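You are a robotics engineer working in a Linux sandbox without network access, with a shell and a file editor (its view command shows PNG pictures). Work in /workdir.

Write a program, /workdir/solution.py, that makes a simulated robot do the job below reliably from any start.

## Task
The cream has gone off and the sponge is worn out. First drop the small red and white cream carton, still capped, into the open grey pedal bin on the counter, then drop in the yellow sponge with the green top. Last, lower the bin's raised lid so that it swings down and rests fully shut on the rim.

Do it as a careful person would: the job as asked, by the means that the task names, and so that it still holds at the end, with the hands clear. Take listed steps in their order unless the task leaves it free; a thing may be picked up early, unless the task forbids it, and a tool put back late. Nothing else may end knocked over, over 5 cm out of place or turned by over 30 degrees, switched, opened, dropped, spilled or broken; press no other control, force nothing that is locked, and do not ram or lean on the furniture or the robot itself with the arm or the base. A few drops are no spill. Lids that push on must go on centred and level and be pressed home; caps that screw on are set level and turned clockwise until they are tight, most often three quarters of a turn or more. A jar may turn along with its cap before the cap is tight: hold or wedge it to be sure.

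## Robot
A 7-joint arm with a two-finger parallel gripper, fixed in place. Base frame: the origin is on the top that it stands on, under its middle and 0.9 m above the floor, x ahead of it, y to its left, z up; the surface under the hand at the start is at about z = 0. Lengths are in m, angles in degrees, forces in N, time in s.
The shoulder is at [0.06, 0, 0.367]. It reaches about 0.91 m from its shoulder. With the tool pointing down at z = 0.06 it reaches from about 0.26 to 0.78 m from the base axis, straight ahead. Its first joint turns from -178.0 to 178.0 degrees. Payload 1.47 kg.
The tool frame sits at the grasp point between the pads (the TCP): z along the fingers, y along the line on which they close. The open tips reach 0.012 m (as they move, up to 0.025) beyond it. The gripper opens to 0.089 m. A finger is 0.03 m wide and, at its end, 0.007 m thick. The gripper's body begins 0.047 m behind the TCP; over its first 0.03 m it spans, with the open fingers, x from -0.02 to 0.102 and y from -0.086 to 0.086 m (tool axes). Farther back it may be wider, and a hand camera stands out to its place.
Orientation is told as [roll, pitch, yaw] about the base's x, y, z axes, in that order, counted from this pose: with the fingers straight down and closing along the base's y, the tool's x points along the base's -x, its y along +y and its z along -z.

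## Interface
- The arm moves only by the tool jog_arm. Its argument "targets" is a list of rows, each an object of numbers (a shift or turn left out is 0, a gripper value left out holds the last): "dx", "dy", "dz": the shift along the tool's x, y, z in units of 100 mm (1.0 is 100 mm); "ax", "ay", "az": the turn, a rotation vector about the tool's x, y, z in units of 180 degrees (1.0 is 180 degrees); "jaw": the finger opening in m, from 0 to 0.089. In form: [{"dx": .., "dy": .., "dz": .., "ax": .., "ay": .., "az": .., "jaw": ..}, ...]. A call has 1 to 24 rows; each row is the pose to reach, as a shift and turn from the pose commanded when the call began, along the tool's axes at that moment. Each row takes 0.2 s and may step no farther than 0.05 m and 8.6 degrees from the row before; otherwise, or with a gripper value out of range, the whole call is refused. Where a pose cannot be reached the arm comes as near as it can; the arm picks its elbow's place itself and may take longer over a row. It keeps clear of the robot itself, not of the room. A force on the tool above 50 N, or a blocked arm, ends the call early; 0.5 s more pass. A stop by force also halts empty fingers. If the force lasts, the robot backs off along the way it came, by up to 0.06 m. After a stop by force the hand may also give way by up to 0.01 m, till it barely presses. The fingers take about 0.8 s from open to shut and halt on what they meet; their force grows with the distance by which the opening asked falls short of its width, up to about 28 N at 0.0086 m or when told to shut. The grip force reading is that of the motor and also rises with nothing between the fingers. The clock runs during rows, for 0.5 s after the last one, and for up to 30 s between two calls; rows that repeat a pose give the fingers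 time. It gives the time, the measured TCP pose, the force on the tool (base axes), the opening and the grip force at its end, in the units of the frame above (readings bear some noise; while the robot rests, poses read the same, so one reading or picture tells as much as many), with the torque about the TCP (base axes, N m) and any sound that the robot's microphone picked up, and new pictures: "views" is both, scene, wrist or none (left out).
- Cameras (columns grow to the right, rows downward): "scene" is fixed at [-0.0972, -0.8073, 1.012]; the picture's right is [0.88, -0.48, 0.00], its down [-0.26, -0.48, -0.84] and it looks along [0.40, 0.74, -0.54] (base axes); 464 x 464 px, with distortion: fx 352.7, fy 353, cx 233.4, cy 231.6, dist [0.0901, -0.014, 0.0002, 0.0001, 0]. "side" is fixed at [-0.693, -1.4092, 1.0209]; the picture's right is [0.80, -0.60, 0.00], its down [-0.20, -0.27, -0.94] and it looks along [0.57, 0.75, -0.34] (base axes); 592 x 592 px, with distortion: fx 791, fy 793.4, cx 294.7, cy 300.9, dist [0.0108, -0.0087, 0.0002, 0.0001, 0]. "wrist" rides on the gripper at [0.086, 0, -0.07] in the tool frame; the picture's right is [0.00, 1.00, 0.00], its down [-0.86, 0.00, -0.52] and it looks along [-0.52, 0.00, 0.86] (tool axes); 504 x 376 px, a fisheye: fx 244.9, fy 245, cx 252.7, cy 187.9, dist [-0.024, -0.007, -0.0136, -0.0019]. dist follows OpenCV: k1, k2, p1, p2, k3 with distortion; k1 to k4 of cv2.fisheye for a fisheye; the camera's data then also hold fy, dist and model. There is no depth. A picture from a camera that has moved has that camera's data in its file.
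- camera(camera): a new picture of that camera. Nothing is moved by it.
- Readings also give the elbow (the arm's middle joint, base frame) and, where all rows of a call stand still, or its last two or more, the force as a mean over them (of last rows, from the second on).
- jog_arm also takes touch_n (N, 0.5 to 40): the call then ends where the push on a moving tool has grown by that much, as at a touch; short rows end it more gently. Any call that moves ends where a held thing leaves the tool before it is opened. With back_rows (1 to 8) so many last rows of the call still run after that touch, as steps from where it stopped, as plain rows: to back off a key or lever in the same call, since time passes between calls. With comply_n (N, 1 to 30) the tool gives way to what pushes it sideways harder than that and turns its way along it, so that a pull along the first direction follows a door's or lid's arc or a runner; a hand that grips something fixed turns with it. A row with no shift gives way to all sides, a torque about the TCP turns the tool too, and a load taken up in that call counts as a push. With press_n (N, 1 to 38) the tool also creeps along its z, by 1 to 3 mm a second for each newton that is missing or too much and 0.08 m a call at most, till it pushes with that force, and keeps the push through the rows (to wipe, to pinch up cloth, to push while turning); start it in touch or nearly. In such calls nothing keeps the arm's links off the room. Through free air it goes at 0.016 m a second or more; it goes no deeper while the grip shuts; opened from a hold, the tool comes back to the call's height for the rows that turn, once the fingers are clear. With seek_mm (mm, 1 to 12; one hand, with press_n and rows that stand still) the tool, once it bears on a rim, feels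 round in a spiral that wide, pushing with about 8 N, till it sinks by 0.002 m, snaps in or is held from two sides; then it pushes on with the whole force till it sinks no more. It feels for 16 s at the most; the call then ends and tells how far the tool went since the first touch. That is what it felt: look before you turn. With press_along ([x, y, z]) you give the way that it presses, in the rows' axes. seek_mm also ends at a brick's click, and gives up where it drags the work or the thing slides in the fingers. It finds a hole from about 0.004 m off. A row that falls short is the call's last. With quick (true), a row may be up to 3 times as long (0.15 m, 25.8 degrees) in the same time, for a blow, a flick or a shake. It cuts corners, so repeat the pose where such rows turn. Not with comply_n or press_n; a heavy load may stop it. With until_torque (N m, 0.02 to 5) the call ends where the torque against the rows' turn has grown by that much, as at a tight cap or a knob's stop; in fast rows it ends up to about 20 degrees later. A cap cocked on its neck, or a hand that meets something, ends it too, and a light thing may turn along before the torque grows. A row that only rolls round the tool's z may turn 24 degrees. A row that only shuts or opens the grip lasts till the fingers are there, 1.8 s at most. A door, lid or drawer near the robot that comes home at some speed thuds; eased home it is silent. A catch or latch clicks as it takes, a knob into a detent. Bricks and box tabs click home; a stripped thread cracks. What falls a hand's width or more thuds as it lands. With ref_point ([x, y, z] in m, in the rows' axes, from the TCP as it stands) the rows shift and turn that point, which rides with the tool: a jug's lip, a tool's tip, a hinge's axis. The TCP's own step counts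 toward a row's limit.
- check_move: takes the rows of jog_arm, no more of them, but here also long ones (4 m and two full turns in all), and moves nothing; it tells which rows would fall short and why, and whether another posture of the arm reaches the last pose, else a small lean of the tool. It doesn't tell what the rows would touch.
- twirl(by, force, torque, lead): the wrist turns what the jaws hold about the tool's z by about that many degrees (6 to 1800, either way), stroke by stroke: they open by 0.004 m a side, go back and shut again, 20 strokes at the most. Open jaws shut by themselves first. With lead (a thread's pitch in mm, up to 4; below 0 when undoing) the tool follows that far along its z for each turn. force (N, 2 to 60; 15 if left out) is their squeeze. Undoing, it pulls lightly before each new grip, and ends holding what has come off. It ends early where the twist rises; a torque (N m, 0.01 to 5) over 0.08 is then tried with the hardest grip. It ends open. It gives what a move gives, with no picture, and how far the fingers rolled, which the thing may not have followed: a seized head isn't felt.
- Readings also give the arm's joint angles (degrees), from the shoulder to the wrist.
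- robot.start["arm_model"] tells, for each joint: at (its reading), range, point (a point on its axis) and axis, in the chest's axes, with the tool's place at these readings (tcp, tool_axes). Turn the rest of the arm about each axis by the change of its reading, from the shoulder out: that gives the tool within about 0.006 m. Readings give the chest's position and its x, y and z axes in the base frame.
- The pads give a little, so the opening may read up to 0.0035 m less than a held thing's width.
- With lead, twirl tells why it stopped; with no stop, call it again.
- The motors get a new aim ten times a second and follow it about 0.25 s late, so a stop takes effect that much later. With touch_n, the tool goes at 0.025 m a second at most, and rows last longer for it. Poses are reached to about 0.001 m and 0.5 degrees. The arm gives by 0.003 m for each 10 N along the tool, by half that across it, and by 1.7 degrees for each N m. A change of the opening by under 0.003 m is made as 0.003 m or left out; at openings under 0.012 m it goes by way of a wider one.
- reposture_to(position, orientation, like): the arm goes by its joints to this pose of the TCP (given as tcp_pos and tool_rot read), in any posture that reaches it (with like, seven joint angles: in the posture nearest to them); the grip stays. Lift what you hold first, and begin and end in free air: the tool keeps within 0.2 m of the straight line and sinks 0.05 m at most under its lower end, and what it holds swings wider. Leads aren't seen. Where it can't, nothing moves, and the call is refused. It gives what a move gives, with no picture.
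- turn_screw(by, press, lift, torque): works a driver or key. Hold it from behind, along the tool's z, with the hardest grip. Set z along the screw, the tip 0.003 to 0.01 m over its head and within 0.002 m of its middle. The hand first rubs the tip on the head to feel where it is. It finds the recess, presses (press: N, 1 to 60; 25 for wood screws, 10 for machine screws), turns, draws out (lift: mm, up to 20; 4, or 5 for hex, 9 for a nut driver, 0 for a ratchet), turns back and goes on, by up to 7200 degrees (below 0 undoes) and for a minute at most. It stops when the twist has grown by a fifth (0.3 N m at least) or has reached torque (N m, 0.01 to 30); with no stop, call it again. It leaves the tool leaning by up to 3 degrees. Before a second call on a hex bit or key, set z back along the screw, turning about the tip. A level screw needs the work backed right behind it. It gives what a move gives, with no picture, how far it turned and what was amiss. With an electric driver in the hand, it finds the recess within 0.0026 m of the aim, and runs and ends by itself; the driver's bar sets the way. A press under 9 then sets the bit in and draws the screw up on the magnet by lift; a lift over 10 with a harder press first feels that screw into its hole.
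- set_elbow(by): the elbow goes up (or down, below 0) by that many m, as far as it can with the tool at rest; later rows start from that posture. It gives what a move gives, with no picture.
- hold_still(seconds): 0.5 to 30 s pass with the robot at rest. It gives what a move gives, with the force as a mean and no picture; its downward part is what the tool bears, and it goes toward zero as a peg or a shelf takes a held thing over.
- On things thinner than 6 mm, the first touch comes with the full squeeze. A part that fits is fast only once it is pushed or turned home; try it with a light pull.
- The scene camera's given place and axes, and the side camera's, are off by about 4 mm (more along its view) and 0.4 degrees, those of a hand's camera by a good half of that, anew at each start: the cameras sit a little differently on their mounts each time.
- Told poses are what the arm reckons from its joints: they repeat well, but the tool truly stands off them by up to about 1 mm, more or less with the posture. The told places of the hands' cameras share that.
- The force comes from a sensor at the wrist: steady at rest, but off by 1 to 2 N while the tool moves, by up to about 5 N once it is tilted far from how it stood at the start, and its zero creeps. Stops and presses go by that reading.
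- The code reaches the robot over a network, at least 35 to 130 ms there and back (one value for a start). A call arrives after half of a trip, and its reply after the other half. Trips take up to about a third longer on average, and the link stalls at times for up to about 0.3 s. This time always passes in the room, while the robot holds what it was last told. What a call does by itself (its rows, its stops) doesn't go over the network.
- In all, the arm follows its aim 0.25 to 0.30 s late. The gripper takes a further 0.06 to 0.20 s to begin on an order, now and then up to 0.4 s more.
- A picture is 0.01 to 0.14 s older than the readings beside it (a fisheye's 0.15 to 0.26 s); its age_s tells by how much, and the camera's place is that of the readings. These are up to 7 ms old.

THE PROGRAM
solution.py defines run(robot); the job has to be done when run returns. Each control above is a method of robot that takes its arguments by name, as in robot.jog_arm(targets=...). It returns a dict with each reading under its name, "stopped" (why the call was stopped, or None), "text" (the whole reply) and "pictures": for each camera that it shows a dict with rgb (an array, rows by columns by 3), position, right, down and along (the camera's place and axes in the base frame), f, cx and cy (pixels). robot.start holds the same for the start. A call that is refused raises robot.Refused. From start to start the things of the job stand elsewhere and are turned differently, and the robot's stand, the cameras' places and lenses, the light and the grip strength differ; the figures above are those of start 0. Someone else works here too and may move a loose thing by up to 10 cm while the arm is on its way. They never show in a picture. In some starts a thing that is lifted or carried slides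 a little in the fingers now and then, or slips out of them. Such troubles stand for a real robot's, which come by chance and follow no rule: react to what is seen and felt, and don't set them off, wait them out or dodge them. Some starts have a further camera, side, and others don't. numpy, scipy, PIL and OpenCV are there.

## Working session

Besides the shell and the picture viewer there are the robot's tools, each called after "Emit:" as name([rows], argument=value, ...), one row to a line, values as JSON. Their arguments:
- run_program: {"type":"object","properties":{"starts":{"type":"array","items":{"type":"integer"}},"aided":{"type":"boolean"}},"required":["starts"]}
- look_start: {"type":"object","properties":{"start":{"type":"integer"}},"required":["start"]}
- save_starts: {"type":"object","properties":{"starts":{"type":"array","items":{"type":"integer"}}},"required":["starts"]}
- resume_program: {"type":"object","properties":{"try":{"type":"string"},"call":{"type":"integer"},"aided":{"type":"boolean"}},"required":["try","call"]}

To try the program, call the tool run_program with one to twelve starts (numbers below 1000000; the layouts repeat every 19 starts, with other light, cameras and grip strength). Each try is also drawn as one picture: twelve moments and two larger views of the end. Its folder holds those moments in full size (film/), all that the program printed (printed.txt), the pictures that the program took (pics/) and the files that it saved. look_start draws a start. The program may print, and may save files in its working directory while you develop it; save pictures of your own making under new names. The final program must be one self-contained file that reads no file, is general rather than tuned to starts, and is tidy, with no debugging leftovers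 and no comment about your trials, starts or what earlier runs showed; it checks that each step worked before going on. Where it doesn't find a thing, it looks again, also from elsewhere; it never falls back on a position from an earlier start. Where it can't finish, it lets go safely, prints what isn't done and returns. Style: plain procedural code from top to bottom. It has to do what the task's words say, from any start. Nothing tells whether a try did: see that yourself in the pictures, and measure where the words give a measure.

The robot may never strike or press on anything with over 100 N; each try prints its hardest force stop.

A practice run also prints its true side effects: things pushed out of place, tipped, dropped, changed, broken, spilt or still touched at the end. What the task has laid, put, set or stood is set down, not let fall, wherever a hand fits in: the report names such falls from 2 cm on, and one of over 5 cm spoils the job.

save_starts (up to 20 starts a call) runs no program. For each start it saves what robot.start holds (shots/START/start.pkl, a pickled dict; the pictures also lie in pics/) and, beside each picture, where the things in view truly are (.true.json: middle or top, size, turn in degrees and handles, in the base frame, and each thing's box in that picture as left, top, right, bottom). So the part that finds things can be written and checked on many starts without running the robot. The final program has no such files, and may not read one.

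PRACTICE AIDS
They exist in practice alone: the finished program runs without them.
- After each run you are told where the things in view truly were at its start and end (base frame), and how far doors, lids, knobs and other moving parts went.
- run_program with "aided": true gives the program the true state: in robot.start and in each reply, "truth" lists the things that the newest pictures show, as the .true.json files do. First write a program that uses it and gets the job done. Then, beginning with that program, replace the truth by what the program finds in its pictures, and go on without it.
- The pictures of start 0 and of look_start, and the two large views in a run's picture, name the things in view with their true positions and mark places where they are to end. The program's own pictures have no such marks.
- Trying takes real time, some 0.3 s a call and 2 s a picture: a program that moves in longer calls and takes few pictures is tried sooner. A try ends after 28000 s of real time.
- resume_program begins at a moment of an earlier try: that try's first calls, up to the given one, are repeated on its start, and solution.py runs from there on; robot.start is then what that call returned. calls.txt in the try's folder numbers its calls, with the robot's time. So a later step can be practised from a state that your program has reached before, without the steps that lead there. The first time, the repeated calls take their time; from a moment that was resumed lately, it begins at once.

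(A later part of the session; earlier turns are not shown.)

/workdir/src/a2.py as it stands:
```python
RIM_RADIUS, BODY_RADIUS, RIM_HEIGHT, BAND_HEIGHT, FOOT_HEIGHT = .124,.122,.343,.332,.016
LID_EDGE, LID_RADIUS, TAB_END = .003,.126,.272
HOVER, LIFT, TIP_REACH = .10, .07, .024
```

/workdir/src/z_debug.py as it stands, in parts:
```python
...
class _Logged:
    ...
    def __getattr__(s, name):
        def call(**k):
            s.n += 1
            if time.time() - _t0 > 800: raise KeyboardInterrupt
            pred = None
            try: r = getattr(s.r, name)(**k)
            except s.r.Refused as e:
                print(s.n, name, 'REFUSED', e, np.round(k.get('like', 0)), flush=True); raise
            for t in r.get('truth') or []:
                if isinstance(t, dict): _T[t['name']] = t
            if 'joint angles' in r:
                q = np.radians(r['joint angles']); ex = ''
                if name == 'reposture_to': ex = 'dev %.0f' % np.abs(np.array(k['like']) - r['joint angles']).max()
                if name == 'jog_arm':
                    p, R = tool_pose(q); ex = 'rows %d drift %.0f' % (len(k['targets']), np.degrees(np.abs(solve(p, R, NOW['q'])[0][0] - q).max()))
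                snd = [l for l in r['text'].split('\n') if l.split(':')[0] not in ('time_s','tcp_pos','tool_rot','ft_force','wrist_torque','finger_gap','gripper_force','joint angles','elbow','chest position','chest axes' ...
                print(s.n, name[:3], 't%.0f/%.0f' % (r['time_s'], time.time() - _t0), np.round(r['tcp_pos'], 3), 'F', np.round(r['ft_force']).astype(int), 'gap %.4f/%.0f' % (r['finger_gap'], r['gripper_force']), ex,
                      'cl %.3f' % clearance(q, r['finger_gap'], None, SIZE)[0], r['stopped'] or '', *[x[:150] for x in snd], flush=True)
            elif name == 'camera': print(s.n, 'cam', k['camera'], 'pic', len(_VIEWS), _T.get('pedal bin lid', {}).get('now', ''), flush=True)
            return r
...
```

```bash
cd /workdir; sed -i "s/if l.split(':')\[0\] not in (/if 'joints allow' not in l and l.split(':')[0] not in (/" src/z_debug.py; sed 's/joints allow.*\]//' runs/005_start13/printed.txt | head -52
```

```text
   # bin [ 0.224 -0.525  3.172  1.641] 0.66 err [-4.  4.] 0.7
   # carton ['2.30 0.74 [ 0.161 -0.196  0.059] yaw -5 up [0. 0. 1.]'] 0 err [-4.  1. -8.]
   # sponge ['2.15 0.98 [ 0.001 -0.27   0.016] yaw 85 up [0. 0. 1.]'] 0 err [-8.  3.  0.]
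1 rep t9/15 [ 0.263 -0.301  0.605] F [-1  0  0] gap 0.0887/0 dev 4 cl 0.087 
2 cam wrist pic 3 94.0
   # bin [ 0.222 -0.529  3.194  1.641] 0.75 err [-6. -0.] 2.0
   # room [-0.151 -0.795 -0.002] 0 
   # carton ['2.30 0.74 [ 0.161 -0.196  0.059] yaw -4 up [0. 0. 1.]'] 0 err [-4.  1. -8.]
   # sponge ['2.15 0.98 [ 0.001 -0.269  0.016] yaw 84 up [0. 0. 1.]'] 0 err [-8.  4.  0.]
3 rep t18/32 [ 0.18  -0.354  0.376] F [0 0 0] gap 0.0887/0 dev 2 cl 0.034 
4 rep t19/34 [ 0.159 -0.212  0.193] F [0 0 0] gap 0.0887/0 dev 2 cl 0.051 
5 cam wrist pic 4 94.0
   # carton ['0.95 0.97 [ 0.165 -0.198  0.059] yaw 83 up [0. 0. 1.]'] 0 err [ 0. -1. -8.]
6 jog t20/37 [ 0.163 -0.211  0.172] F [0 0 0] gap 0.0887/0 rows 2 drift 0 cl 0.054  
7 jog t24/41 [ 0.166 -0.199  0.094] F [0 0 0] gap 0.0887/0 rows 4 drift 1 cl 0.036  
8 cam wrist pic 5 94.0
   # carton ['0.71 0.60 [ 0.167 -0.194  0.059] yaw 38 up [0. 0. 1.]'] 0 err [ 2.  3. -8.]
9 jog t26/47 [ 0.166 -0.2    0.095] F [0 0 0] gap 0.0545/28 rows 3 drift 0 cl 0.036  
10 jog t28/50 [ 0.165 -0.198  0.164] F [ 0  0 -2] gap 0.0545/28 rows 4 drift 3 cl 0.047  
11 rep t31/58 [ 0.144 -0.261  0.318] F [ 0  0 -2] gap 0.0545/27 dev 1 cl 0.042 
12 rep t32/62 [ 0.231 -0.18   0.494] F [ 0  0 -2] gap 0.0545/27 dev 0 cl 0.047 
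13 rep t34/67 [ 0.222 -0.525  0.488] F [ 0  0 -2] gap 0.0545/27 dev 3 cl 0.063 
14 cam wrist pic 6 94.0
15 cam scene pic 7 94.0
   # bin [ 0.227 -0.524  3.199  1.641] 0.65 err [-1.  5.] 2.3
16 jog t38/78 [ 0.222 -0.524  0.318] F [ 0  0 -2] gap 0.0545/26 rows 9 drift 1 cl 0.026  
17 jog t39/81 [ 0.221 -0.524  0.318] F [0 0 0] gap 0.0887/0 rows 3 drift 0 cl 0.026   heard: thud
18 jog t41/84 [ 0.222 -0.525  0.488] F [0 0 0] gap 0.0887/0 rows 6 drift 1 cl 0.063  
19 cam wrist pic 8 94.0
20 rep t46/93 [ 0.388 -0.643  0.774] F [1 0 0] gap 0.0887/0 dev 4 cl 0.084 
21 rep t48/98 [-0.058 -0.669  0.637] F [0 0 0] gap 0.0887/0 dev 4 cl 0.036 
22 rep t50/100 [-0.367 -0.353  0.591] F [ 0  0 -1] gap 0.0887/0 dev 3 cl 0.087 
23 rep t51/101 [-0.182 -0.416  0.312] F [0 0 0] gap 0.0887/0 dev 2 cl 0.067 
24 rep t53/103 [-0.001 -0.288  0.126] F [0 0 0] gap 0.0887/0 dev 2 cl 0.066 
25 cam wrist pic 9 94.0
   # sponge ['0.94 0.93 [ 0.011 -0.271  0.016] yaw 86 up [0. 0. 1.]'] 0 err [2. 2. 0.]
26 jog t55/107 [ 0.01  -0.284  0.106] F [0 0 0] gap 0.0887/0 rows 2 drift 0 cl 0.072  
27 jog t59/111 [ 0.011 -0.272  0.027] F [1 0 0] gap 0.0887/0 rows 4 drift 3 cl 0.055  
28 cam wrist pic 10 94.0
   # sponge ['0.63 0.79 [ 0.009 -0.274  0.016] yaw 80 up [0. 0. 1.]'] 0 err [-0. -1.  0.]
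29 jog t62/120 [ 0.01  -0.272  0.03 ] F [-1  0  8] gap 0.0312/16 rows 3 drift 0 cl 0.059  
30 jog t63/125 [ 0.012 -0.271  0.095] F [0 0 0] gap 0.0305/15 rows 4 drift 3 cl 0.086  
31 rep t70/150 [ 0.055 -0.223  0.263] F [0 0 0] gap 0.0305/14 dev 0 cl 0.071 
32 rep t71/157 [ 0.384 -0.142  0.567] F [0 0 0] gap 0.0300/14 dev 1 cl 0.108 
33 rep t74/164 [ 0.217 -0.519  0.414] F [0 0 0] gap 0.0300/14 dev 0 cl 0.056 
34 cam wrist pic 11 94.0
35 cam scene pic 12 94.0
   # bin [ 0.223 -0.525  3.21   1.641] 0.6 err [-5.  4.] 2.9
36 jog t76/180 [ 0.218 -0.52   0.313] F [0 0 0] gap 0.0300/15 rows 6 drift 0 cl 0.031  
37 jog t78/186 [ 0.217 -0.519  0.312] F [0 0 0] gap 0.0887/0 rows 3 drift 0 cl 0.029  
38 jog t80/187 [ 0.217 -0.519  0.414] F [0 0 0] gap 0.0887/0 rows 4 drift 0 cl 0.037  
39 cam wrist pic 13 94.0
```

View /workdir/runs/005_start13/film.png

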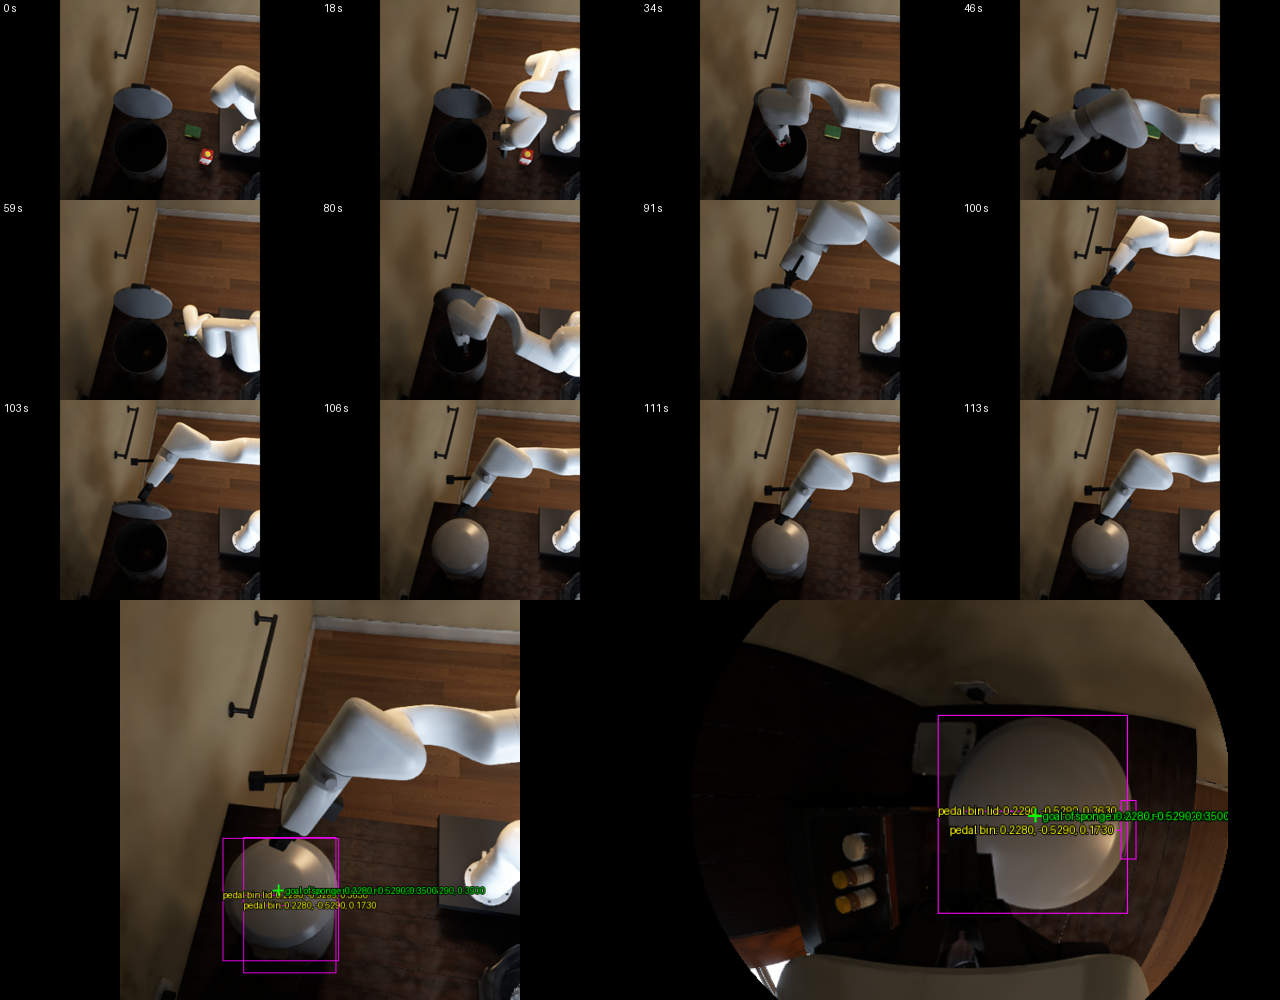

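```bash
cd /workdir; ls; ls src runs; wc -l src/*; cat build.sh; nproc
```

```text
arm.py
build.sh
carve.py
crop.py
dev.py
kin.py
o0.txt
o1.txt
ortho.py
ov.py
pics
poses.pkl
replay.py
runs
shots
solution.py
src
start0
t.py
t2.py
tab.py
tab2.py
runs:
003_start6
004_start1
005_start13

src:
a2.py
a_head.py
b_kin.py
c_see.py
d_things.py
e_plan.py
f_move.py
g_job.py
z_debug.py
    3 src/a2.py
   58 src/a_head.py
  180 src/b_kin.py
  231 src/c_see.py
  105 src/d_things.py
  245 src/e_plan.py
   81 src/f_move.py
  123 src/g_job.py
   52 src/z_debug.py
 1078 total
cat src/a_head.py src/a2.py src/[b-y]_*.py src/z_debug.py > solution.py; python3 -c "import solution"
2
```

```bash
cd /workdir; cat src/a_head.py src/a2.py src/b_kin.py
```

```text
"""Drop the cream carton, then the sponge, into the pedal bin and shut its lid.

The bin, its lid, the counter's corner and the two things are found by fitting their shapes to the pictures.
Every move is checked beforehand against a model of the arm and of what stands round it.
Lengths are in m, angles in radians, places in the base frame unless a comment says otherwise.
"""
import cv2
import numpy as np
from scipy.sparse.csgraph import dijkstra
from scipy.spatial.transform import Rotation

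UP = np.array([0.0, 0.0, 1.0])
TOOL_DOWN = np.diag([-1.0, 1.0, -1.0])
OPEN = 0.089
RANDOM = np.random.default_rng(0)
# Joint angles (degrees) between which the arm is neither stretched out nor folded onto its own hand.
EASY_RANGE = np.array([[-180, -180, -180, 33, -180, -75, -180], [180, 180, 180, 180, 180, 150, 180]])[..., None]

BIN_RADIUS = 0.125
BIN_HEIGHT = 0.345
HINGE_HEIGHT = 0.349
TAB_REACH = 0.262                     # from the hinge to the middle of the lid's tab
LID_OPEN = np.radians(94)
SIZE = {"carton": np.array([0.057, 0.057, 0.117]), "sponge": np.array([0.089, 0.060, 0.032])}

# The arm as balls: link (7 is the tool), middle in the link's frame, radius.
ARM_BALLS = np.array([
    [0, 0, 0, 0, .052], [0, 0, .07, 0, .055],
    [1, 0, .075, .055, .055], [1, 0, .07, .11, .055], [1, 0, .01, .11, .055], [1, 0, 0, .18, .048],
    [2, 0, 0, -.06, .048], [2, .0525, .025, 0, .05], [2, .0525, -.02, 0, .05],
    [3, 0, -.06, 0, .05], [3, -.04, -.065, .045, .048], [3, -.0775, -.055, .085, .052],
    [3, -.0775, 0, .085, .052], [3, -.0775, 0, .14, .048],
    [4, 0, 0, -.16, .048], [4, 0, -.025, -.12, .04], [4, 0, -.055, -.08, .036], [4, 0, -.06, -.04, .036],
    [4, 0, -.05, 0, .042], [4, 0, .015, 0, .045],
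    [5, -.04, 0, 0, .048], [5, -.076, 0, -.005, .048], [5, -.076, 0, .045, .043], [5, -.076, 0, .09, .043],
    [7, 0, -.016, -.12, .038], [7, 0, .016, -.12, .038], [7, 0, -.028, -.075, .031], [7, 0, .028, -.075, .031],
    [7, -.044, 0, -.10, .031], [7, .088, 0, -.082, .025], [7, .058, 0, -.108, .018]])

# The robot's plate, its pedestal, its camera mast and the mast's head: middle and half sizes.
STAND_BOXES = [(0, .04, .085, .145, .17, .018), (0, .04, .035, .10, .10, .035),
               (-.106, .17, .48, .03, .03, .40), (-.06, .17, .84, .065, .06, .06)]

# The kitchen's furniture, from the counter's front corner at the side wall (x inward, y along the counter):
# x, y, half sizes in x and y, height, skew.
COUNTER_DEPTH = 0.88
KITCHEN_BOXES = [(.76, .50, .07, .185, .462, .19),       # spice rack
                 (.645, .56, .06, .06, .085, 0),         # basket
                 (.755, .142, .12, .09, .027, 0),        # scale
                 (.55, .02, .05, .025, .18, 0),          # socket and plug
                 (.62, 1.24, .28, .50, .20, 0),          # slow cooker
                 (.60, 1.50, .30, .50, .32, 0),          # crockery
                 (.83, 1.30, .07, .60, .44, 0)]          # window sill

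ARM = {}        # the arm's geometry, from robot.start
NOW = {}        # the newest readings
WORLD = {}      # what the pictures have shown: bin, room, carton, sponge


RIM_RADIUS, BODY_RADIUS, RIM_HEIGHT, BAND_HEIGHT, FOOT_HEIGHT = .124,.122,.343,.332,.016
LID_EDGE, LID_RADIUS, TAB_END = .003,.126,.272
HOVER, LIFT, TIP_REACH = .10, .07, .024
# ---------------------------------------------------------------- geometry of the arm

def turn(vector):
    return Rotation.from_rotvec(vector).as_matrix()


def unit(v):
    return v / (np.linalg.norm(v, axis=-1, keepdims=True) + 1e-12)


def level(angle):
    """Level unit vectors at these bearings."""
    return np.stack([np.cos(angle), np.sin(angle), np.zeros_like(angle)], -1)


def yawed(angle):
    return turn(np.asarray(angle)[..., None] * UP)


def load_arm(start):
    """Turn the given arm model back to where all joints read zero."""
    model, chest = start["arm_model"], np.array(start["chest position"])
    points = np.vstack([model["point"], model["tcp"]]) + chest
    axes, tool = unit(np.array(model["axis"])), np.array(model["tool_axes"]).T
    for j in range(7):
        back = turn(-np.radians(model["at"][j]) * axes[j])
        points[j + 1:] = (points[j + 1:] - points[j]) @ back.T + points[j]
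        axes[j + 1:] = axes[j + 1:] @ back.T
        tool = back @ tool
    skew = np.cross(np.eye(3), axes[:, None])
    ARM.update(points=points, axes=axes, skew=skew, skew2=skew @ skew, tool=Rotation.from_matrix(tool).as_matrix(),
               limits=np.radians(np.clip(np.array(model["range"]) + [4, -4], *EASY_RANGE)))


def link_frames(q):
    """Axes and origins of the seven links and the tool, for each row of joint angles."""
    q = np.atleast_2d(q)
    axes, origins = np.empty((len(q), 8, 3, 3)), np.empty((len(q), 8, 3))
    rot, origins[:, 0] = np.eye(3), ARM["points"][0]
    for j in range(7):
        angle = q[:, j, None, None]
        rot = rot @ (np.eye(3) + np.sin(angle) * ARM["skew"][j] + (1 - np.cos(angle)) * ARM["skew2"][j])
        axes[:, j] = rot
        origins[:, j + 1] = origins[:, j] + rot @ (ARM["points"][j + 1] - ARM["points"][j])
    axes[:, 7] = rot @ ARM["tool"]
    return axes, origins


def tool_pose(q):
    axes, origins = link_frames(q)
    return origins[0, 7], axes[0, 7]


def solve(pos, rot, q, rounds=30):
    """Joint angles near the rows of q that reach the tool poses, and which of them do."""
    q = np.array(np.atleast_2d(q))
    for _ in range(rounds):
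        axes, origins = link_frames(q)
        twist = Rotation.from_matrix(rot @ axes[:, 7].transpose(0, 2, 1)).as_rotvec()
        error = np.hstack([pos - origins[:, 7], 0.3 * twist])
        if np.abs(error).max() < 1e-4:
            break
        spin = np.einsum("njab,jb->nja", axes[:, :7], ARM["axes"])
        jac = np.concatenate([np.cross(spin, origins[:, 7:] - origins[:, :7]), 0.3 * spin], 2)
        step = (jac @ np.linalg.solve(jac.transpose(0, 2, 1) @ jac + 2e-4 * np.eye(6), error[..., None]))[..., 0]
        q += step * np.minimum(1, 0.5 / (np.abs(step).max(1, keepdims=True) + 1e-9))
        q = np.clip(q, ARM["limits"][:, 0], ARM["limits"][:, 1])
    return q, np.linalg.norm(error, axis=1) < 1e-3


def robot_balls(q, jaw, load=None):
    """Middles, radii and links of the balls that make up the arm (links 0-7), its fingers (8) and its load (9)."""
    fingers = [[8, x, side * (jaw / 2 + y), z - (OPEN - jaw) * k, r] for side in (-1, 1) for x, y, z, r, k in
               ((0, .022, -.058, .021, -.05), (0, .012, -.032, .016, -.13), (-.008, .005, -.012, .008, -.13),
                (.008, .005, -.012, .008, -.13), (-.009, .004, .006, .006, -.13), (.009, .004, .006, .006, -.13))]
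    balls = np.vstack([ARM_BALLS, fingers] + ([] if load is None else [np.c_[np.full(len(load), 9), load]]))
    link = balls[:, 0].astype(int)
    axes, origins = link_frames(q)
    middles = np.empty((len(axes), len(balls), 3), np.float32)
    for frame in range(8):
        part = np.minimum(link, 7) == frame
        middles[:, part] = origins[:, None, frame] + balls[part, 1:4] @ axes[:, frame].transpose(0, 2, 1)
    return middles, np.float32(balls[:, 4]), link


def load_balls(name, middle, axes):
    """Balls (x, y, z, radius) round a thing whose middle and axes are given in the tool frame."""
    if name == "carton":
        local = np.array([[0, 0, z, .040] for z in (-.038, 0, .040)])
    else:
        local = np.array([[x, y, 0, .023] for x in (-.028, 0, .028) for y in (-.014, .014)])
    return np.c_[middle + local[:, :3] @ axes.T, local[:, 3]]


# ---------------------------------------------------------------- what is in the way

def lid_frame(bin_pose):
    """The hinge's middle, and the lid's axes: toward the tab, along the hinge, out of its top."""
    x, y, bearing, angle = np.moveaxis(np.asarray(bin_pose, float), -1, 0)
    back = level(bearing)
    hinge = np.stack([x, y, np.full_like(x, HINGE_HEIGHT)], -1) + BIN_RADIUS * back
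    cos, sin = np.cos(angle)[..., None], np.sin(angle)[..., None]
    along, top = sin * UP - cos * back, cos * UP + sin * back
    return hinge, np.stack([along, np.cross(top, along), top], -1)


def coordinates(points, origin, axes):
    """The points' x, y and z in another frame, each as an array."""
    local = np.float32(axes).T @ (points.reshape(-1, 3) - np.float32(origin)).T
    return local.reshape(3, *points.shape[:-1])


def outside(*beyond):
    """Distance from a box or a section, given how far past each pair of its sides a point lies."""
    return np.sqrt(sum(np.maximum(b, 0) ** 2 for b in beyond)) + np.minimum(np.maximum.reduce(beyond), 0)


def box_distance(points, middle, half, axes=np.eye(3)):
    return outside(*(np.abs(c) - float(h) for c, h in zip(coordinates(points, middle, axes), half)))


def lid_distance(points, bin_pose):
    along, across, above = coordinates(points, *lid_frame(bin_pose))
    radial = np.hypot(along - BIN_RADIUS, across)
    dome = 0.012 + 0.020 * np.clip(1 - (radial / BIN_RADIUS) ** 2, 0, 1)
    disc = outside(radial - BIN_RADIUS - 0.003, np.maximum(above - dome, -0.004 - above))
    return np.minimum(disc, outside(np.abs(along - TAB_END + 0.015) - 0.015, np.abs(across) - 0.04,
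                                    np.abs(above - 0.002) - 0.004))


def in_room(points):
    """How far the points lie inward from the counter's front edge and out from the side wall, and how high."""
    x, y, bearing = WORLD["room"]
    return coordinates(points, [x, y, 0], yawed(bearing))


def room_distance(points, ignore):
    """Distance of the points from all that stands on the counter, and from the walls."""
    found = [np.ones(points.shape[:-1], np.float32)]
    if "room" in WORLD:
        inward, along, height = in_room(points)
        found += [along, COUNTER_DEPTH - inward]
        found += [outside(np.abs(inward + skew * (along - y) - x) - half_x, np.abs(along - y) - half_y, height - top)
                  for x, y, half_x, half_y, top, skew in KITCHEN_BOXES]
    if "bin" in WORLD:
        x, y, bearing, _ = WORLD["bin"]
        back, side, height = coordinates(points, [x, y, 0], yawed(bearing))
        radial = np.hypot(back, side)
        found.append(outside(np.abs(radial - BIN_RADIUS + 0.004) - 0.005, height - BIN_HEIGHT))
        found.append(outside(np.abs(back + 0.145) - 0.03, np.abs(side) - 0.045, height - 0.035))      # the pedal
        if not WORLD.get("lid seen", True):
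            found.append(outside(radial - 0.19, np.abs(height - 0.485) - 0.14))
        elif "lid" not in ignore:
            found.append(lid_distance(points, WORLD["bin"]))
    for name in SIZE:
        if name in WORLD and name not in ignore:
            middle, axes = WORLD[name]
            found.append(box_distance(points, middle, SIZE[name] / 2 + [0, 0, 0.016 * (name == "carton")], axes))
    return np.minimum.reduce(found)


def clearance(q, jaw, load=None, ignore=()):
    """For each posture, the room to spare once each part has its safety margin; below zero is unsafe."""
    middles, radii, link = robot_balls(q, jaw, load)
    x, y, z = coordinates(middles, np.zeros(3), np.eye(3))
    parts = [link < 5, link < 8]
    spare = room_distance(middles, ignore) - radii - np.select(parts, [0.022, 0.012], 0.004)
    counter = np.where(link < 8, z - radii - 0.012, 1)
    column = outside(np.hypot(x - 0.06, y) - 0.05, z - 0.33) + (link < 3)
    stand = [outside(np.abs(x - a) - da, np.abs(y - b) - db, np.abs(z - c) - dc) for a, b, c, da, db, dc in STAND_BOXES]
    stand = np.minimum.reduce(stand + [column]) - radii - np.select(parts, [0.035, 0.02], 0.008) + (link < 2)
    first, second = np.nonzero(((link[:, None] < 2) & (link > 3)) | ((link[:, None] < 4) & (link > 4))
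                               | ((link[:, None] == 4) & (link > 6)))
    keep = radii[second] > 0.01
    first, second = first[keep], second[keep]
    own = np.sqrt(sum((c[:, first] - c[:, second]) ** 2 for c in (x, y, z))) - radii[first] - radii[second]
    own = np.where(link[first] == 4, 3 * (own - 0.008), own - 0.02)
    return np.minimum(np.minimum.reduce([spare, counter, stand]).min(1), own.min(1))
```

```bash
cd /workdir; cat src/c_see.py src/d_things.py
```

```text
# ---------------------------------------------------------------- pictures

def project(view, points):
    """Pixel places of the points, and which of them lie in the picture."""
    local = (points - view["position"]).astype(np.float32) @ view["axes"]
    x, y, z = local[..., 0], local[..., 1], local[..., 2]
    k = view["dist"]
    if view["fisheye"]:
        radius = np.hypot(x, y) + 1e-9
        angle = np.arctan2(radius, z)
        inside, a2 = angle < 1.04, angle * angle
        scale = angle * (1 + a2 * (k[0] + a2 * (k[1] + a2 * (k[2] + a2 * k[3])))) / radius
    else:
        depth = np.maximum(z, 1e-3)
        r2 = np.minimum((x * x + y * y) / (depth * depth), 3.0)
        inside, scale = r2 < 3.0, (1 + r2 * (k[0] + r2 * (k[1] + r2 * k[4]))) / depth
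    u, v = view["f"] * x * scale + view["cx"], view["fy"] * y * scale + view["cy"]
    rows, columns = view["rgb"].shape[:2]
    return np.stack([u, v], -1), inside & (u > 2) & (v > 2) & (u < columns - 3) & (v < rows - 3)


def pixel_rays(view, pixels):
    matrix = np.array([[view["f"], 0, view["cx"]], [0, view["fy"], view["cy"]], [0, 0, 1.0]])
    undistort = cv2.fisheye.undistortPoints if view["fisheye"] else cv2.undistortPoints
    flat = undistort(np.array(pixels, float).reshape(-1, 1, 2), matrix, np.array(view["dist"])).reshape(-1, 2)
    return unit(np.c_[flat, np.ones(len(flat))]) @ view["axes"].T


def sample(image, pixels, how=cv2.INTER_LINEAR):
    flat = pixels.reshape(-1, 2).astype(np.float32)
    padded = np.vstack([flat, np.zeros((-len(flat) % 1024, 2), np.float32)]).reshape(-1, 1024, 2)
    values = cv2.remap(image, padded, None, how, borderMode=cv2.BORDER_REPLICATE)
    return values.reshape(-1, *image.shape[2:])[:len(flat)].reshape(pixels.shape[:-1] + image.shape[2:])


def make_view(picture, q, jaw, load=None):
    """A picture with its camera's data, and for each pixel how far off the robot itself blocks the sight."""
    view = {key: float(picture[key]) for key in ("f", "cx", "cy")}
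    view.update(rgb=np.asarray(picture["rgb"])[..., :3], position=np.array(picture["position"], float),
                fy=float(picture.get("fy", picture["f"])), fisheye=picture.get("model") == "fisheye",
                dist=[float(k) for k in picture.get("dist", [0] * 5)], edges={},
                axes=np.array([picture["right"], picture["down"], picture["along"]], np.float32).T)
    rows, columns = view["rgb"].shape[:2]
    rays = pixel_rays(view, np.mgrid[1.5:columns:4, 1.5:rows:4].T)
    middles, radii, _ = robot_balls(q, jaw, load)
    posts = [[x, y, z, r] for x, y, r, top in ((.06, 0, .052, .37), (-.106, .17, .032, .86))
             for z in np.arange(0.12, top, 0.035)] + [[-.06, .17, .84, .06]]
    balls = np.vstack([np.c_[middles[0], radii], posts])
    offset = balls[:, :3] - view["position"]
    distance = np.linalg.norm(offset, axis=1)
    along = rays @ offset.T
    hit = (along > 0) & (distance ** 2 - along ** 2 < (balls[:, 3] + 0.002) ** 2) & (distance > balls[:, 3] + 0.015)
    blocked = np.where(hit, along, 9.0).min(1).reshape(len(np.arange(1.5, rows, 4)), -1).astype(np.float32)
    view["blocked"] = cv2.resize(blocked, (columns, rows), interpolation=cv2.INTER_NEAREST)
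    view["log"] = np.log(cv2.GaussianBlur(view["rgb"].astype(np.float32), (0, 0), 0.7) + 10)
    return view


def in_sight(view, points):
    """Pixel places of the points, and which of them are in the picture and not behind the robot."""
    pixels, inside = project(view, points)
    offset = points - view["position"]
    free = sample(view["blocked"], pixels, cv2.INTER_NEAREST) ** 2 > np.einsum("...i,...i", offset, offset)
    return pixels, inside & free


def behind_lid(eye, points, bin_pose):
    hinge, axes = lid_frame(bin_pose)
    start = np.einsum("...i,...ij->...j", eye - hinge, axes)[..., None, :]
    end = (points - hinge[..., None, :]) @ axes
    share = start[..., 2] / (start[..., 2] - end[..., 2] + 1e-9)
    crossing = start + share[..., None] * (end - start)
    return (share > 0) & (share < 0.99) & (np.hypot(crossing[..., 0] - BIN_RADIUS, crossing[..., 1]) < BIN_RADIUS)


def behind_body(eye, points, middle):
    """Which points the bin's body hides from the eye."""
    start, way = eye[:2] - np.asarray(middle)[..., None, :2], points - eye
    a = way[..., 0] ** 2 + way[..., 1] ** 2 + 1e-9
    b = (start * way[..., :2]).sum(-1) / a
    square = b * b - ((start * start).sum(-1) - (BIN_RADIUS - 0.004) ** 2) / a
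    enter, leave = -b - np.sqrt(np.abs(square)), np.minimum(-b + np.sqrt(np.abs(square)), 1)
    return (square > 0) & (enter < 1) & (leave > 0) & (eye[2] + leave * way[..., 2] < BIN_HEIGHT - 0.01)


def edge_field(view, blur):
    """For each pixel the way its edge runs (as a doubled angle), scaled to about 1 at any clear edge."""
    if blur not in view["edges"]:
        dx, dy = (cv2.Sobel(view["log"], cv2.CV_32F, *order) / 8 for order in ((1, 0), (0, 1)))
        xx, yy, xy = (dx * dx).mean(2), (dy * dy).mean(2), (dx * dy).mean(2)
        power = cv2.GaussianBlur(xx + yy, (0, 0), 1.5)
        floor = 3 * np.median(power[view["rgb"].max(2) > 8]) + 0.015 ** 2
        field = np.dstack([xx - yy, 2 * xy]) / (0.3 * (xx + yy) + 0.7 * power + floor)[..., None]
        view["edges"][blur] = cv2.GaussianBlur(field, (0, 0), blur) * np.float32(np.hypot(1, blur / 1.5))
    return view["edges"][blur]


def edge_match(view, points, tangents, shown, blur):
    """How well the picture's edges run along the outline at each point (0 where unseen), and which are seen."""
    pixels, seen = in_sight(view, points)
    way = project(view, points + 0.004 * tangents)[0] - pixels
    dx, dy = way[..., 0], way[..., 1]
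    field = sample(edge_field(view, blur), pixels)
    agreement = (field[..., 0] * (dy * dy - dx * dx) - 2 * field[..., 1] * dx * dy) / (dx * dx + dy * dy + 1e-6)
    strength = np.hypot(field[..., 0], field[..., 1])
    seen &= shown
    return np.where(seen, np.clip(3 * agreement - 2 * strength, -0.15, 1.3), 0), seen


def body_outline(eye, poses, count):
    """Points and tangents on the rim, the foot and the two flanks of a bin at each pose."""
    middle = np.c_[poses[:, :2], np.zeros(len(poses))][:, None]
    toward = eye - middle
    facing = np.arctan2(toward[..., 1], toward[..., 0])
    spread = np.arccos(np.minimum(BIN_RADIUS / np.hypot(toward[..., 0], toward[..., 1]), 1))
    round_about = facing + np.linspace(-np.pi, np.pi, 2 * count, endpoint=False)
    front = facing + spread * np.linspace(-1, 1, count // 2)
    flanks = facing + spread * np.repeat([-1, 1], count // 2)
    flank_heights = np.tile(np.linspace(0.04, 0.31, count // 2), 2)
    angles = np.hstack([round_about, front, front, flanks])
    radii = np.repeat([RIM_RADIUS, BODY_RADIUS], [2 * count, 2 * count])
    heights = np.r_[np.full(2 * count, RIM_HEIGHT), np.repeat([BAND_HEIGHT, FOOT_HEIGHT], count // 2), flank_heights]
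    points = middle + radii[:, None] * level(angles) + heights[:, None] * UP
    tangents = level(angles + np.pi / 2)
    tangents[:, 3 * count:] = UP
    return points, tangents, (np.arange(4 * count) < 2 * count) | (spread > 0.3)


def lid_outline(poses, count):
    """Points and tangents round the lid and along its tab."""
    angles = np.linspace(-2.75, 2.75, 2 * count)
    local = np.vstack([[BIN_RADIUS, 0, LID_EDGE] + LID_RADIUS * level(angles),
                       [[TAB_END, y, 0.002] for y in np.linspace(-0.025, 0.025, count // 4)]])
    ways = np.vstack([level(angles + np.pi / 2), np.tile([0, 1, 0], (count // 4, 1))])
    hinge, axes = lid_frame(poses)
    return hinge[:, None] + local @ axes.transpose(0, 2, 1), ways @ axes.transpose(0, 2, 1)


def bin_match(views, poses, blur, count=24, with_lid=True):
    """How well bins at these poses (x, y, hinge's bearing, lid's angle) fit the pictures, and how much is seen."""
    total, amount = np.zeros(len(poses)), np.zeros(len(poses))
    for view in views:
        eye = view["position"]
        points, tangents, shown = body_outline(eye, poses, count)
        outlines = [(points, tangents, shown)]
        if with_lid:
            lid_points, lid_tangents = lid_outline(poses, count)
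            raised = (poses[:, 3:] > 0.1) | (np.arange(lid_points.shape[1]) >= 2 * count)
            outlines = [(points, tangents, shown & (~behind_lid(eye, points, poses) | (poses[:, 3:] < 0.1))),
                        (lid_points, lid_tangents, raised & ~behind_body(eye, lid_points, poses))]
        for outline in outlines:
            match, seen = edge_match(view, *outline, blur)
            total += view.get("weight", 1) * (match.sum(1) - 0.15 * seen.sum(1)) / count
            amount += view.get("weight", 1) * seen.sum(1) / count
    return total, amount


def climb(score, best, spread, rounds=6, count=150):
    """Improve a guess by trying random neighbours in a shrinking range."""
    best, spread = np.array(best, float), np.array(spread, float)
    for _ in range(rounds):
        trials = np.vstack([best, best + spread * RANDOM.normal(size=(count, len(best)))])
        scores = score(trials)
        best, top = trials[scores.argmax()], scores.max()
        spread = spread * 0.6
    return best, top


def peaks(places, scores, apart, count):
    """The best few places that lie apart from each other."""
    found, scores = [], scores.copy()
    for _ in range(count):
        found.append(places[scores.argmax()])
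        scores[np.linalg.norm(places[:, :2] - found[-1][:2], axis=1) < apart] = -np.inf
    return found


def fit_bin(views, near=None):
    """The bin's pose and the share of its outline that the pictures bear out."""
    if near is None:
        grid = np.mgrid[-0.5:0.95:0.012, -0.95:0.95:0.012].reshape(2, -1).T
        grid = grid[np.abs(np.hypot(*grid.T) - 0.6) < 0.35]
    else:
        grid = np.mgrid[-0.12:0.121:0.006, -0.12:0.121:0.006].reshape(2, -1).T + near[:2]
    scores = np.concatenate([bin_match(views, part, 2.5, 12, False)[0] for part in np.array_split(grid, 8)])
    bearings = np.radians(np.arange(0, 360, 3))
    lids = np.vstack([np.c_[bearings, np.full(len(bearings), angle)] for angle in (LID_OPEN, 0)])
    results = []
    for place in peaks(grid, scores, 0.05, 4 if near is None else 2):
        place, _ = climb(lambda p: bin_match(views, p, 1.5, 16, False)[0], place, [.008, .008], 3, 40)
        poses = np.c_[np.tile(place, (len(lids), 1)), lids]
        scores = bin_match(views, poses, 2.5, 16)[0]
        for part in np.split(np.arange(len(lids)), 2):
            start = poses[part[scores[part].argmax()]]
            results.append(climb(lambda p: bin_match(views, p, 1.5)[0], start, [.005, .005, .05, 0], 4, 60))
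    pose = max(results, key=lambda result: result[1])[0]
    pose, score = climb(lambda p: bin_match(views, p, 0.8, 40)[0], pose, [.003, .003, .02, 0], 5, 80)
    return pose, score / max(bin_match(views, pose[None], 0.8, 40)[1][0], 3.0) + 0.15


def fit_room(views, bin_pose):
    """The counter's front corner at the side wall (x, y, bearing inward): past both edges it gets lighter."""
    cell, reach = 0.005, 1.4
    grid = np.mgrid[-reach:reach:cell, -reach:reach:cell].T.astype(np.float32)
    points = np.dstack([grid, np.zeros(grid.shape[:2], np.float32)])
    field = np.zeros(grid.shape, np.float32)
    for view in views:
        pixels, seen = in_sight(view, points)
        seen &= ~behind_body(view["position"], points, bin_pose) & ~behind_lid(view["position"], points, bin_pose)
        seen &= (np.abs(grid - [0, 0.04]) > [0.17, 0.2]).any(2)
        light = cv2.GaussianBlur(sample(view["log"][..., 1].copy(), pixels), (0, 0), 1.2)
        slope = np.dstack([cv2.Sobel(light, cv2.CV_32F, *order) / 8 for order in ((1, 0), (0, 1))])
        slope /= np.sqrt((slope ** 2).sum(2, keepdims=True) + 0.12 ** 2)
        field += slope * cv2.erode(seen.astype(np.uint8), np.ones((7, 7)))[..., None]

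    def score(rooms):
        inward, along = level(rooms[:, 2:])[..., :2], level(rooms[:, 2:] + np.pi / 2)[..., :2]
        total = 0
        for way, out, length in ((inward, -along, 0.8), (along, -inward, 0.7)):
            line = rooms[:, None, :2] + way * np.linspace(0.02, length, 30)[:, None]
            total = total + length * (sample(field, (line + reach) / cell) * out).sum(2).mean(1)
        return total

    bearing, wall, front = np.mgrid[0:2 * np.pi:np.radians(2), 0.115:0.42:0.012, 0.05:0.35:0.012].reshape(3, -1)
    inward, along = level(bearing)[:, :2], level(bearing + np.pi / 2)[:, :2]
    rooms = np.c_[(along @ bin_pose[:2] - wall)[:, None] * along - front[:, None] * inward, bearing]
    rooms = rooms[(inward @ bin_pose[:2] + front > 0.1) & (wall - along @ bin_pose[:2] > 0.25)]
    scores = np.concatenate([score(part) for part in np.array_split(rooms, 8)])
    return climb(score, rooms[scores.argmax()], [.008, .008, .015], 5)


# ---------------------------------------------------------------- the carton and the sponge

def colour_maps(view):
    """For each pixel, from -1 to 1, how well it suits each kind of face (see face_points)."""
    if "colours" not in view:
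        rgb = cv2.GaussianBlur(view["rgb"].astype(np.float32), (0, 0), 0.6)
        r, g, b = np.moveaxis(rgb, 2, 0)
        spots = np.c_[np.mgrid[0.04:0.6:0.02, 0.04:0.7:0.02].reshape(2, -1).T, np.zeros(28 * 33)]
        spots = spots @ yawed(WORLD["room"][2]).T + [*WORLD["room"][:2], 0]
        pixels, seen = in_sight(view, spots)
        seen &= ~behind_body(view["position"], spots, WORLD["bin"])
        wood = np.percentile(sample(g.copy(), pixels[seen]), 60) if seen.sum() > 20 else np.percentile(g, 35)
        red = np.clip(np.log((r + 12) / (np.maximum(g, b) + 12) / 1.95) / 0.2, -1, 1)
        green = np.clip((np.log((g + 8) / (np.maximum(r, b) + 8)) - 0.03) / 0.12, -1, 1)
        light = np.clip(np.log((g + 6) / (wood + 6) / 1.9) / 0.25, -1, 1)
        yellow = np.minimum(np.clip(np.log((np.minimum(r, g) + 10) / (b + 10) / 1.45) / 0.15, -1, 1),
                            np.clip(np.log((g + 10) / (r + 10) / 0.68) / 0.08, -1, 1))
        yellow = np.minimum(yellow, np.clip(light + 0.8, -1, 1))
        cap = np.maximum(yellow, np.clip((g - 225) / 15, -1, 1))
        view["colours"] = np.dstack([np.maximum(red, np.minimum(cap, 0)), cap, np.maximum(red, light),
                                     green, np.maximum(yellow, green), yellow])
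    return view["colours"]


def face_points(name, count):
    """Points over a thing's faces: places, normals, weights and the kind of face.

    Kinds: 0 red, 1 the cap, 2 printed card, 3 green, 4 yellow or green, 5 yellow.
    """
    size, rows = SIZE[name], []
    steps = (np.mgrid[:count, :count].reshape(2, -1).T + 0.5) / count - 0.5
    for axis in range(3):
        for side in (-1, 1):
            places = np.insert(steps, axis, side / 2, axis=1) * size
            weights = np.full(len(steps), size.prod() / size[axis] / len(steps))
            kinds = np.full(len(steps), 2 if name == "carton" else 5 if (axis, side) == (2, -1) else 4)
            if (axis, side) == (2, 1):
                weights *= 2
                kinds[:] = 3 if name == "sponge" else np.where(np.hypot(*places[:, :2].T) < 0.02, 2, 0)
            rows.append(np.c_[places, np.tile(side * np.eye(3)[axis], (len(steps), 1)), weights, kinds])
    if name == "carton":
        rows.append([[x, y, size[2] / 2 + 0.015, 0, 0, 1, 4e-4, 1] for x in (-.005, .005) for y in (-.005, .005)])
    rows = np.vstack(rows)
    return rows[:, :3], rows[:, 3:6], rows[:, 6], rows[:, 7].astype(int)


def resting(name, places, lie):
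    """Middles and axes of the thing at these places (x, y, turn), tipped over its x axis by lie quarter turns."""
    tipped = turn([lie * np.pi / 2, 0, 0])
    height = np.abs(tipped[2]) @ SIZE[name] / 2 + (0.016 if (name, lie) == ("carton", 2) else 0)
    return np.c_[places[:, :2], np.full(len(places), height)], yawed(places[:, 2]) @ tipped


def thing_match(views, name, places, lie, count=5):
    """How well the thing's colours fit the pictures at these places, and how much of it is seen."""
    local, normals, weights, kinds = face_points(name, count)
    middles, axes = resting(name, places, lie)
    points = middles[:, None] + local @ axes.transpose(0, 2, 1)
    total, amount = np.zeros(len(places)), np.zeros(len(places))
    for view in views:
        eye = view["position"]
        sight = np.einsum("ni,nij->nj", unit(eye - middles), axes)
        pixels, seen = in_sight(view, points)
        seen &= ~behind_body(eye, points, WORLD["bin"]) & ~behind_lid(eye, points, WORLD["bin"])
        share = np.maximum(sight @ normals.T, 0) * weights * seen / 0.01
        maps = colour_maps(view)
        for kind in np.unique(kinds):
            part = kinds == kind
            total += (share[:, part] * sample(maps[..., kind].copy(), pixels[:, part])).sum(1)
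        amount += share.sum(1)
    return total, amount


def fit_thing(views, name, near=None, lies=(0,)):
    """Places where the thing may be, best first: (score, share of the seen part that fits, middle, axes)."""
    grid = np.mgrid[0.0:0.86:0.01, 0.02:1.1:0.01].reshape(2, -1).T
    grid = np.c_[grid, np.full(len(grid), 0.02)] @ yawed(WORLD["room"][2]).T + [*WORLD["room"][:2], 0]
    grid = grid[(room_distance(grid, SIZE) > 0.012) & (np.hypot(*(grid[:, :2] - WORLD["bin"][:2]).T) > 0.14)]
    if near is not None:
        grid = grid[np.hypot(*(grid[:, :2] - near[:2]).T) < 0.16]
    results = []
    for lie in lies:
        middles, _ = resting(name, grid, lie)
        key = 0 if name == "carton" else 5 if lie == 2 else 3
        hint = np.zeros(len(grid))
        for view in views:
            middle = grid.mean(0) if near is None else near
            width = view["f"] * (0.03 if lie == 0 else 0.07) / np.linalg.norm(view["position"] - middle)
            nearby = cv2.blur((colour_maps(view)[..., key] > 0.2).astype(np.float32), (int(width) + 1,) * 2)
            pixels, seen = in_sight(view, middles * [1, 1, 2 if lie == 0 else 1])
            hint += np.sqrt(np.maximum(sample(nearby, pixels), 0)) * seen
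        turns = np.arange(0, np.pi * (2 if lie == 1 else 0.5 if name == "carton" else 1), np.pi / 8)
        offsets = np.mgrid[-2:3, -2:3].reshape(2, -1).T * (0.008 if lie == 0 else 0.018)
        for place in peaks(np.c_[grid[:, :2], hint], hint, 0.07, 4 if near is None else 2):
            if place[2] > 0.15:
                trials = np.array([[*(place[:2] + offset), angle] for offset in offsets for angle in turns])
                best = trials[thing_match(views, name, trials, lie, 4)[0].argmax()]
                best, _ = climb(lambda p: thing_match(views, name, p, lie, 6)[0], best, [.008, .008, .2], 4, 50)
                best, _ = climb(lambda p: thing_match(views, name, p, lie, 14)[0], best, [.002, .002, .06], 3, 30)
                score, amount = (value[0] for value in thing_match(views, name, best[None], lie, 14))
                middle, axes = resting(name, best[None], lie)
                results.append((score, score / max(amount, 0.3), middle[0], axes[0]))
    return sorted(results, key=lambda result: -result[0])
```

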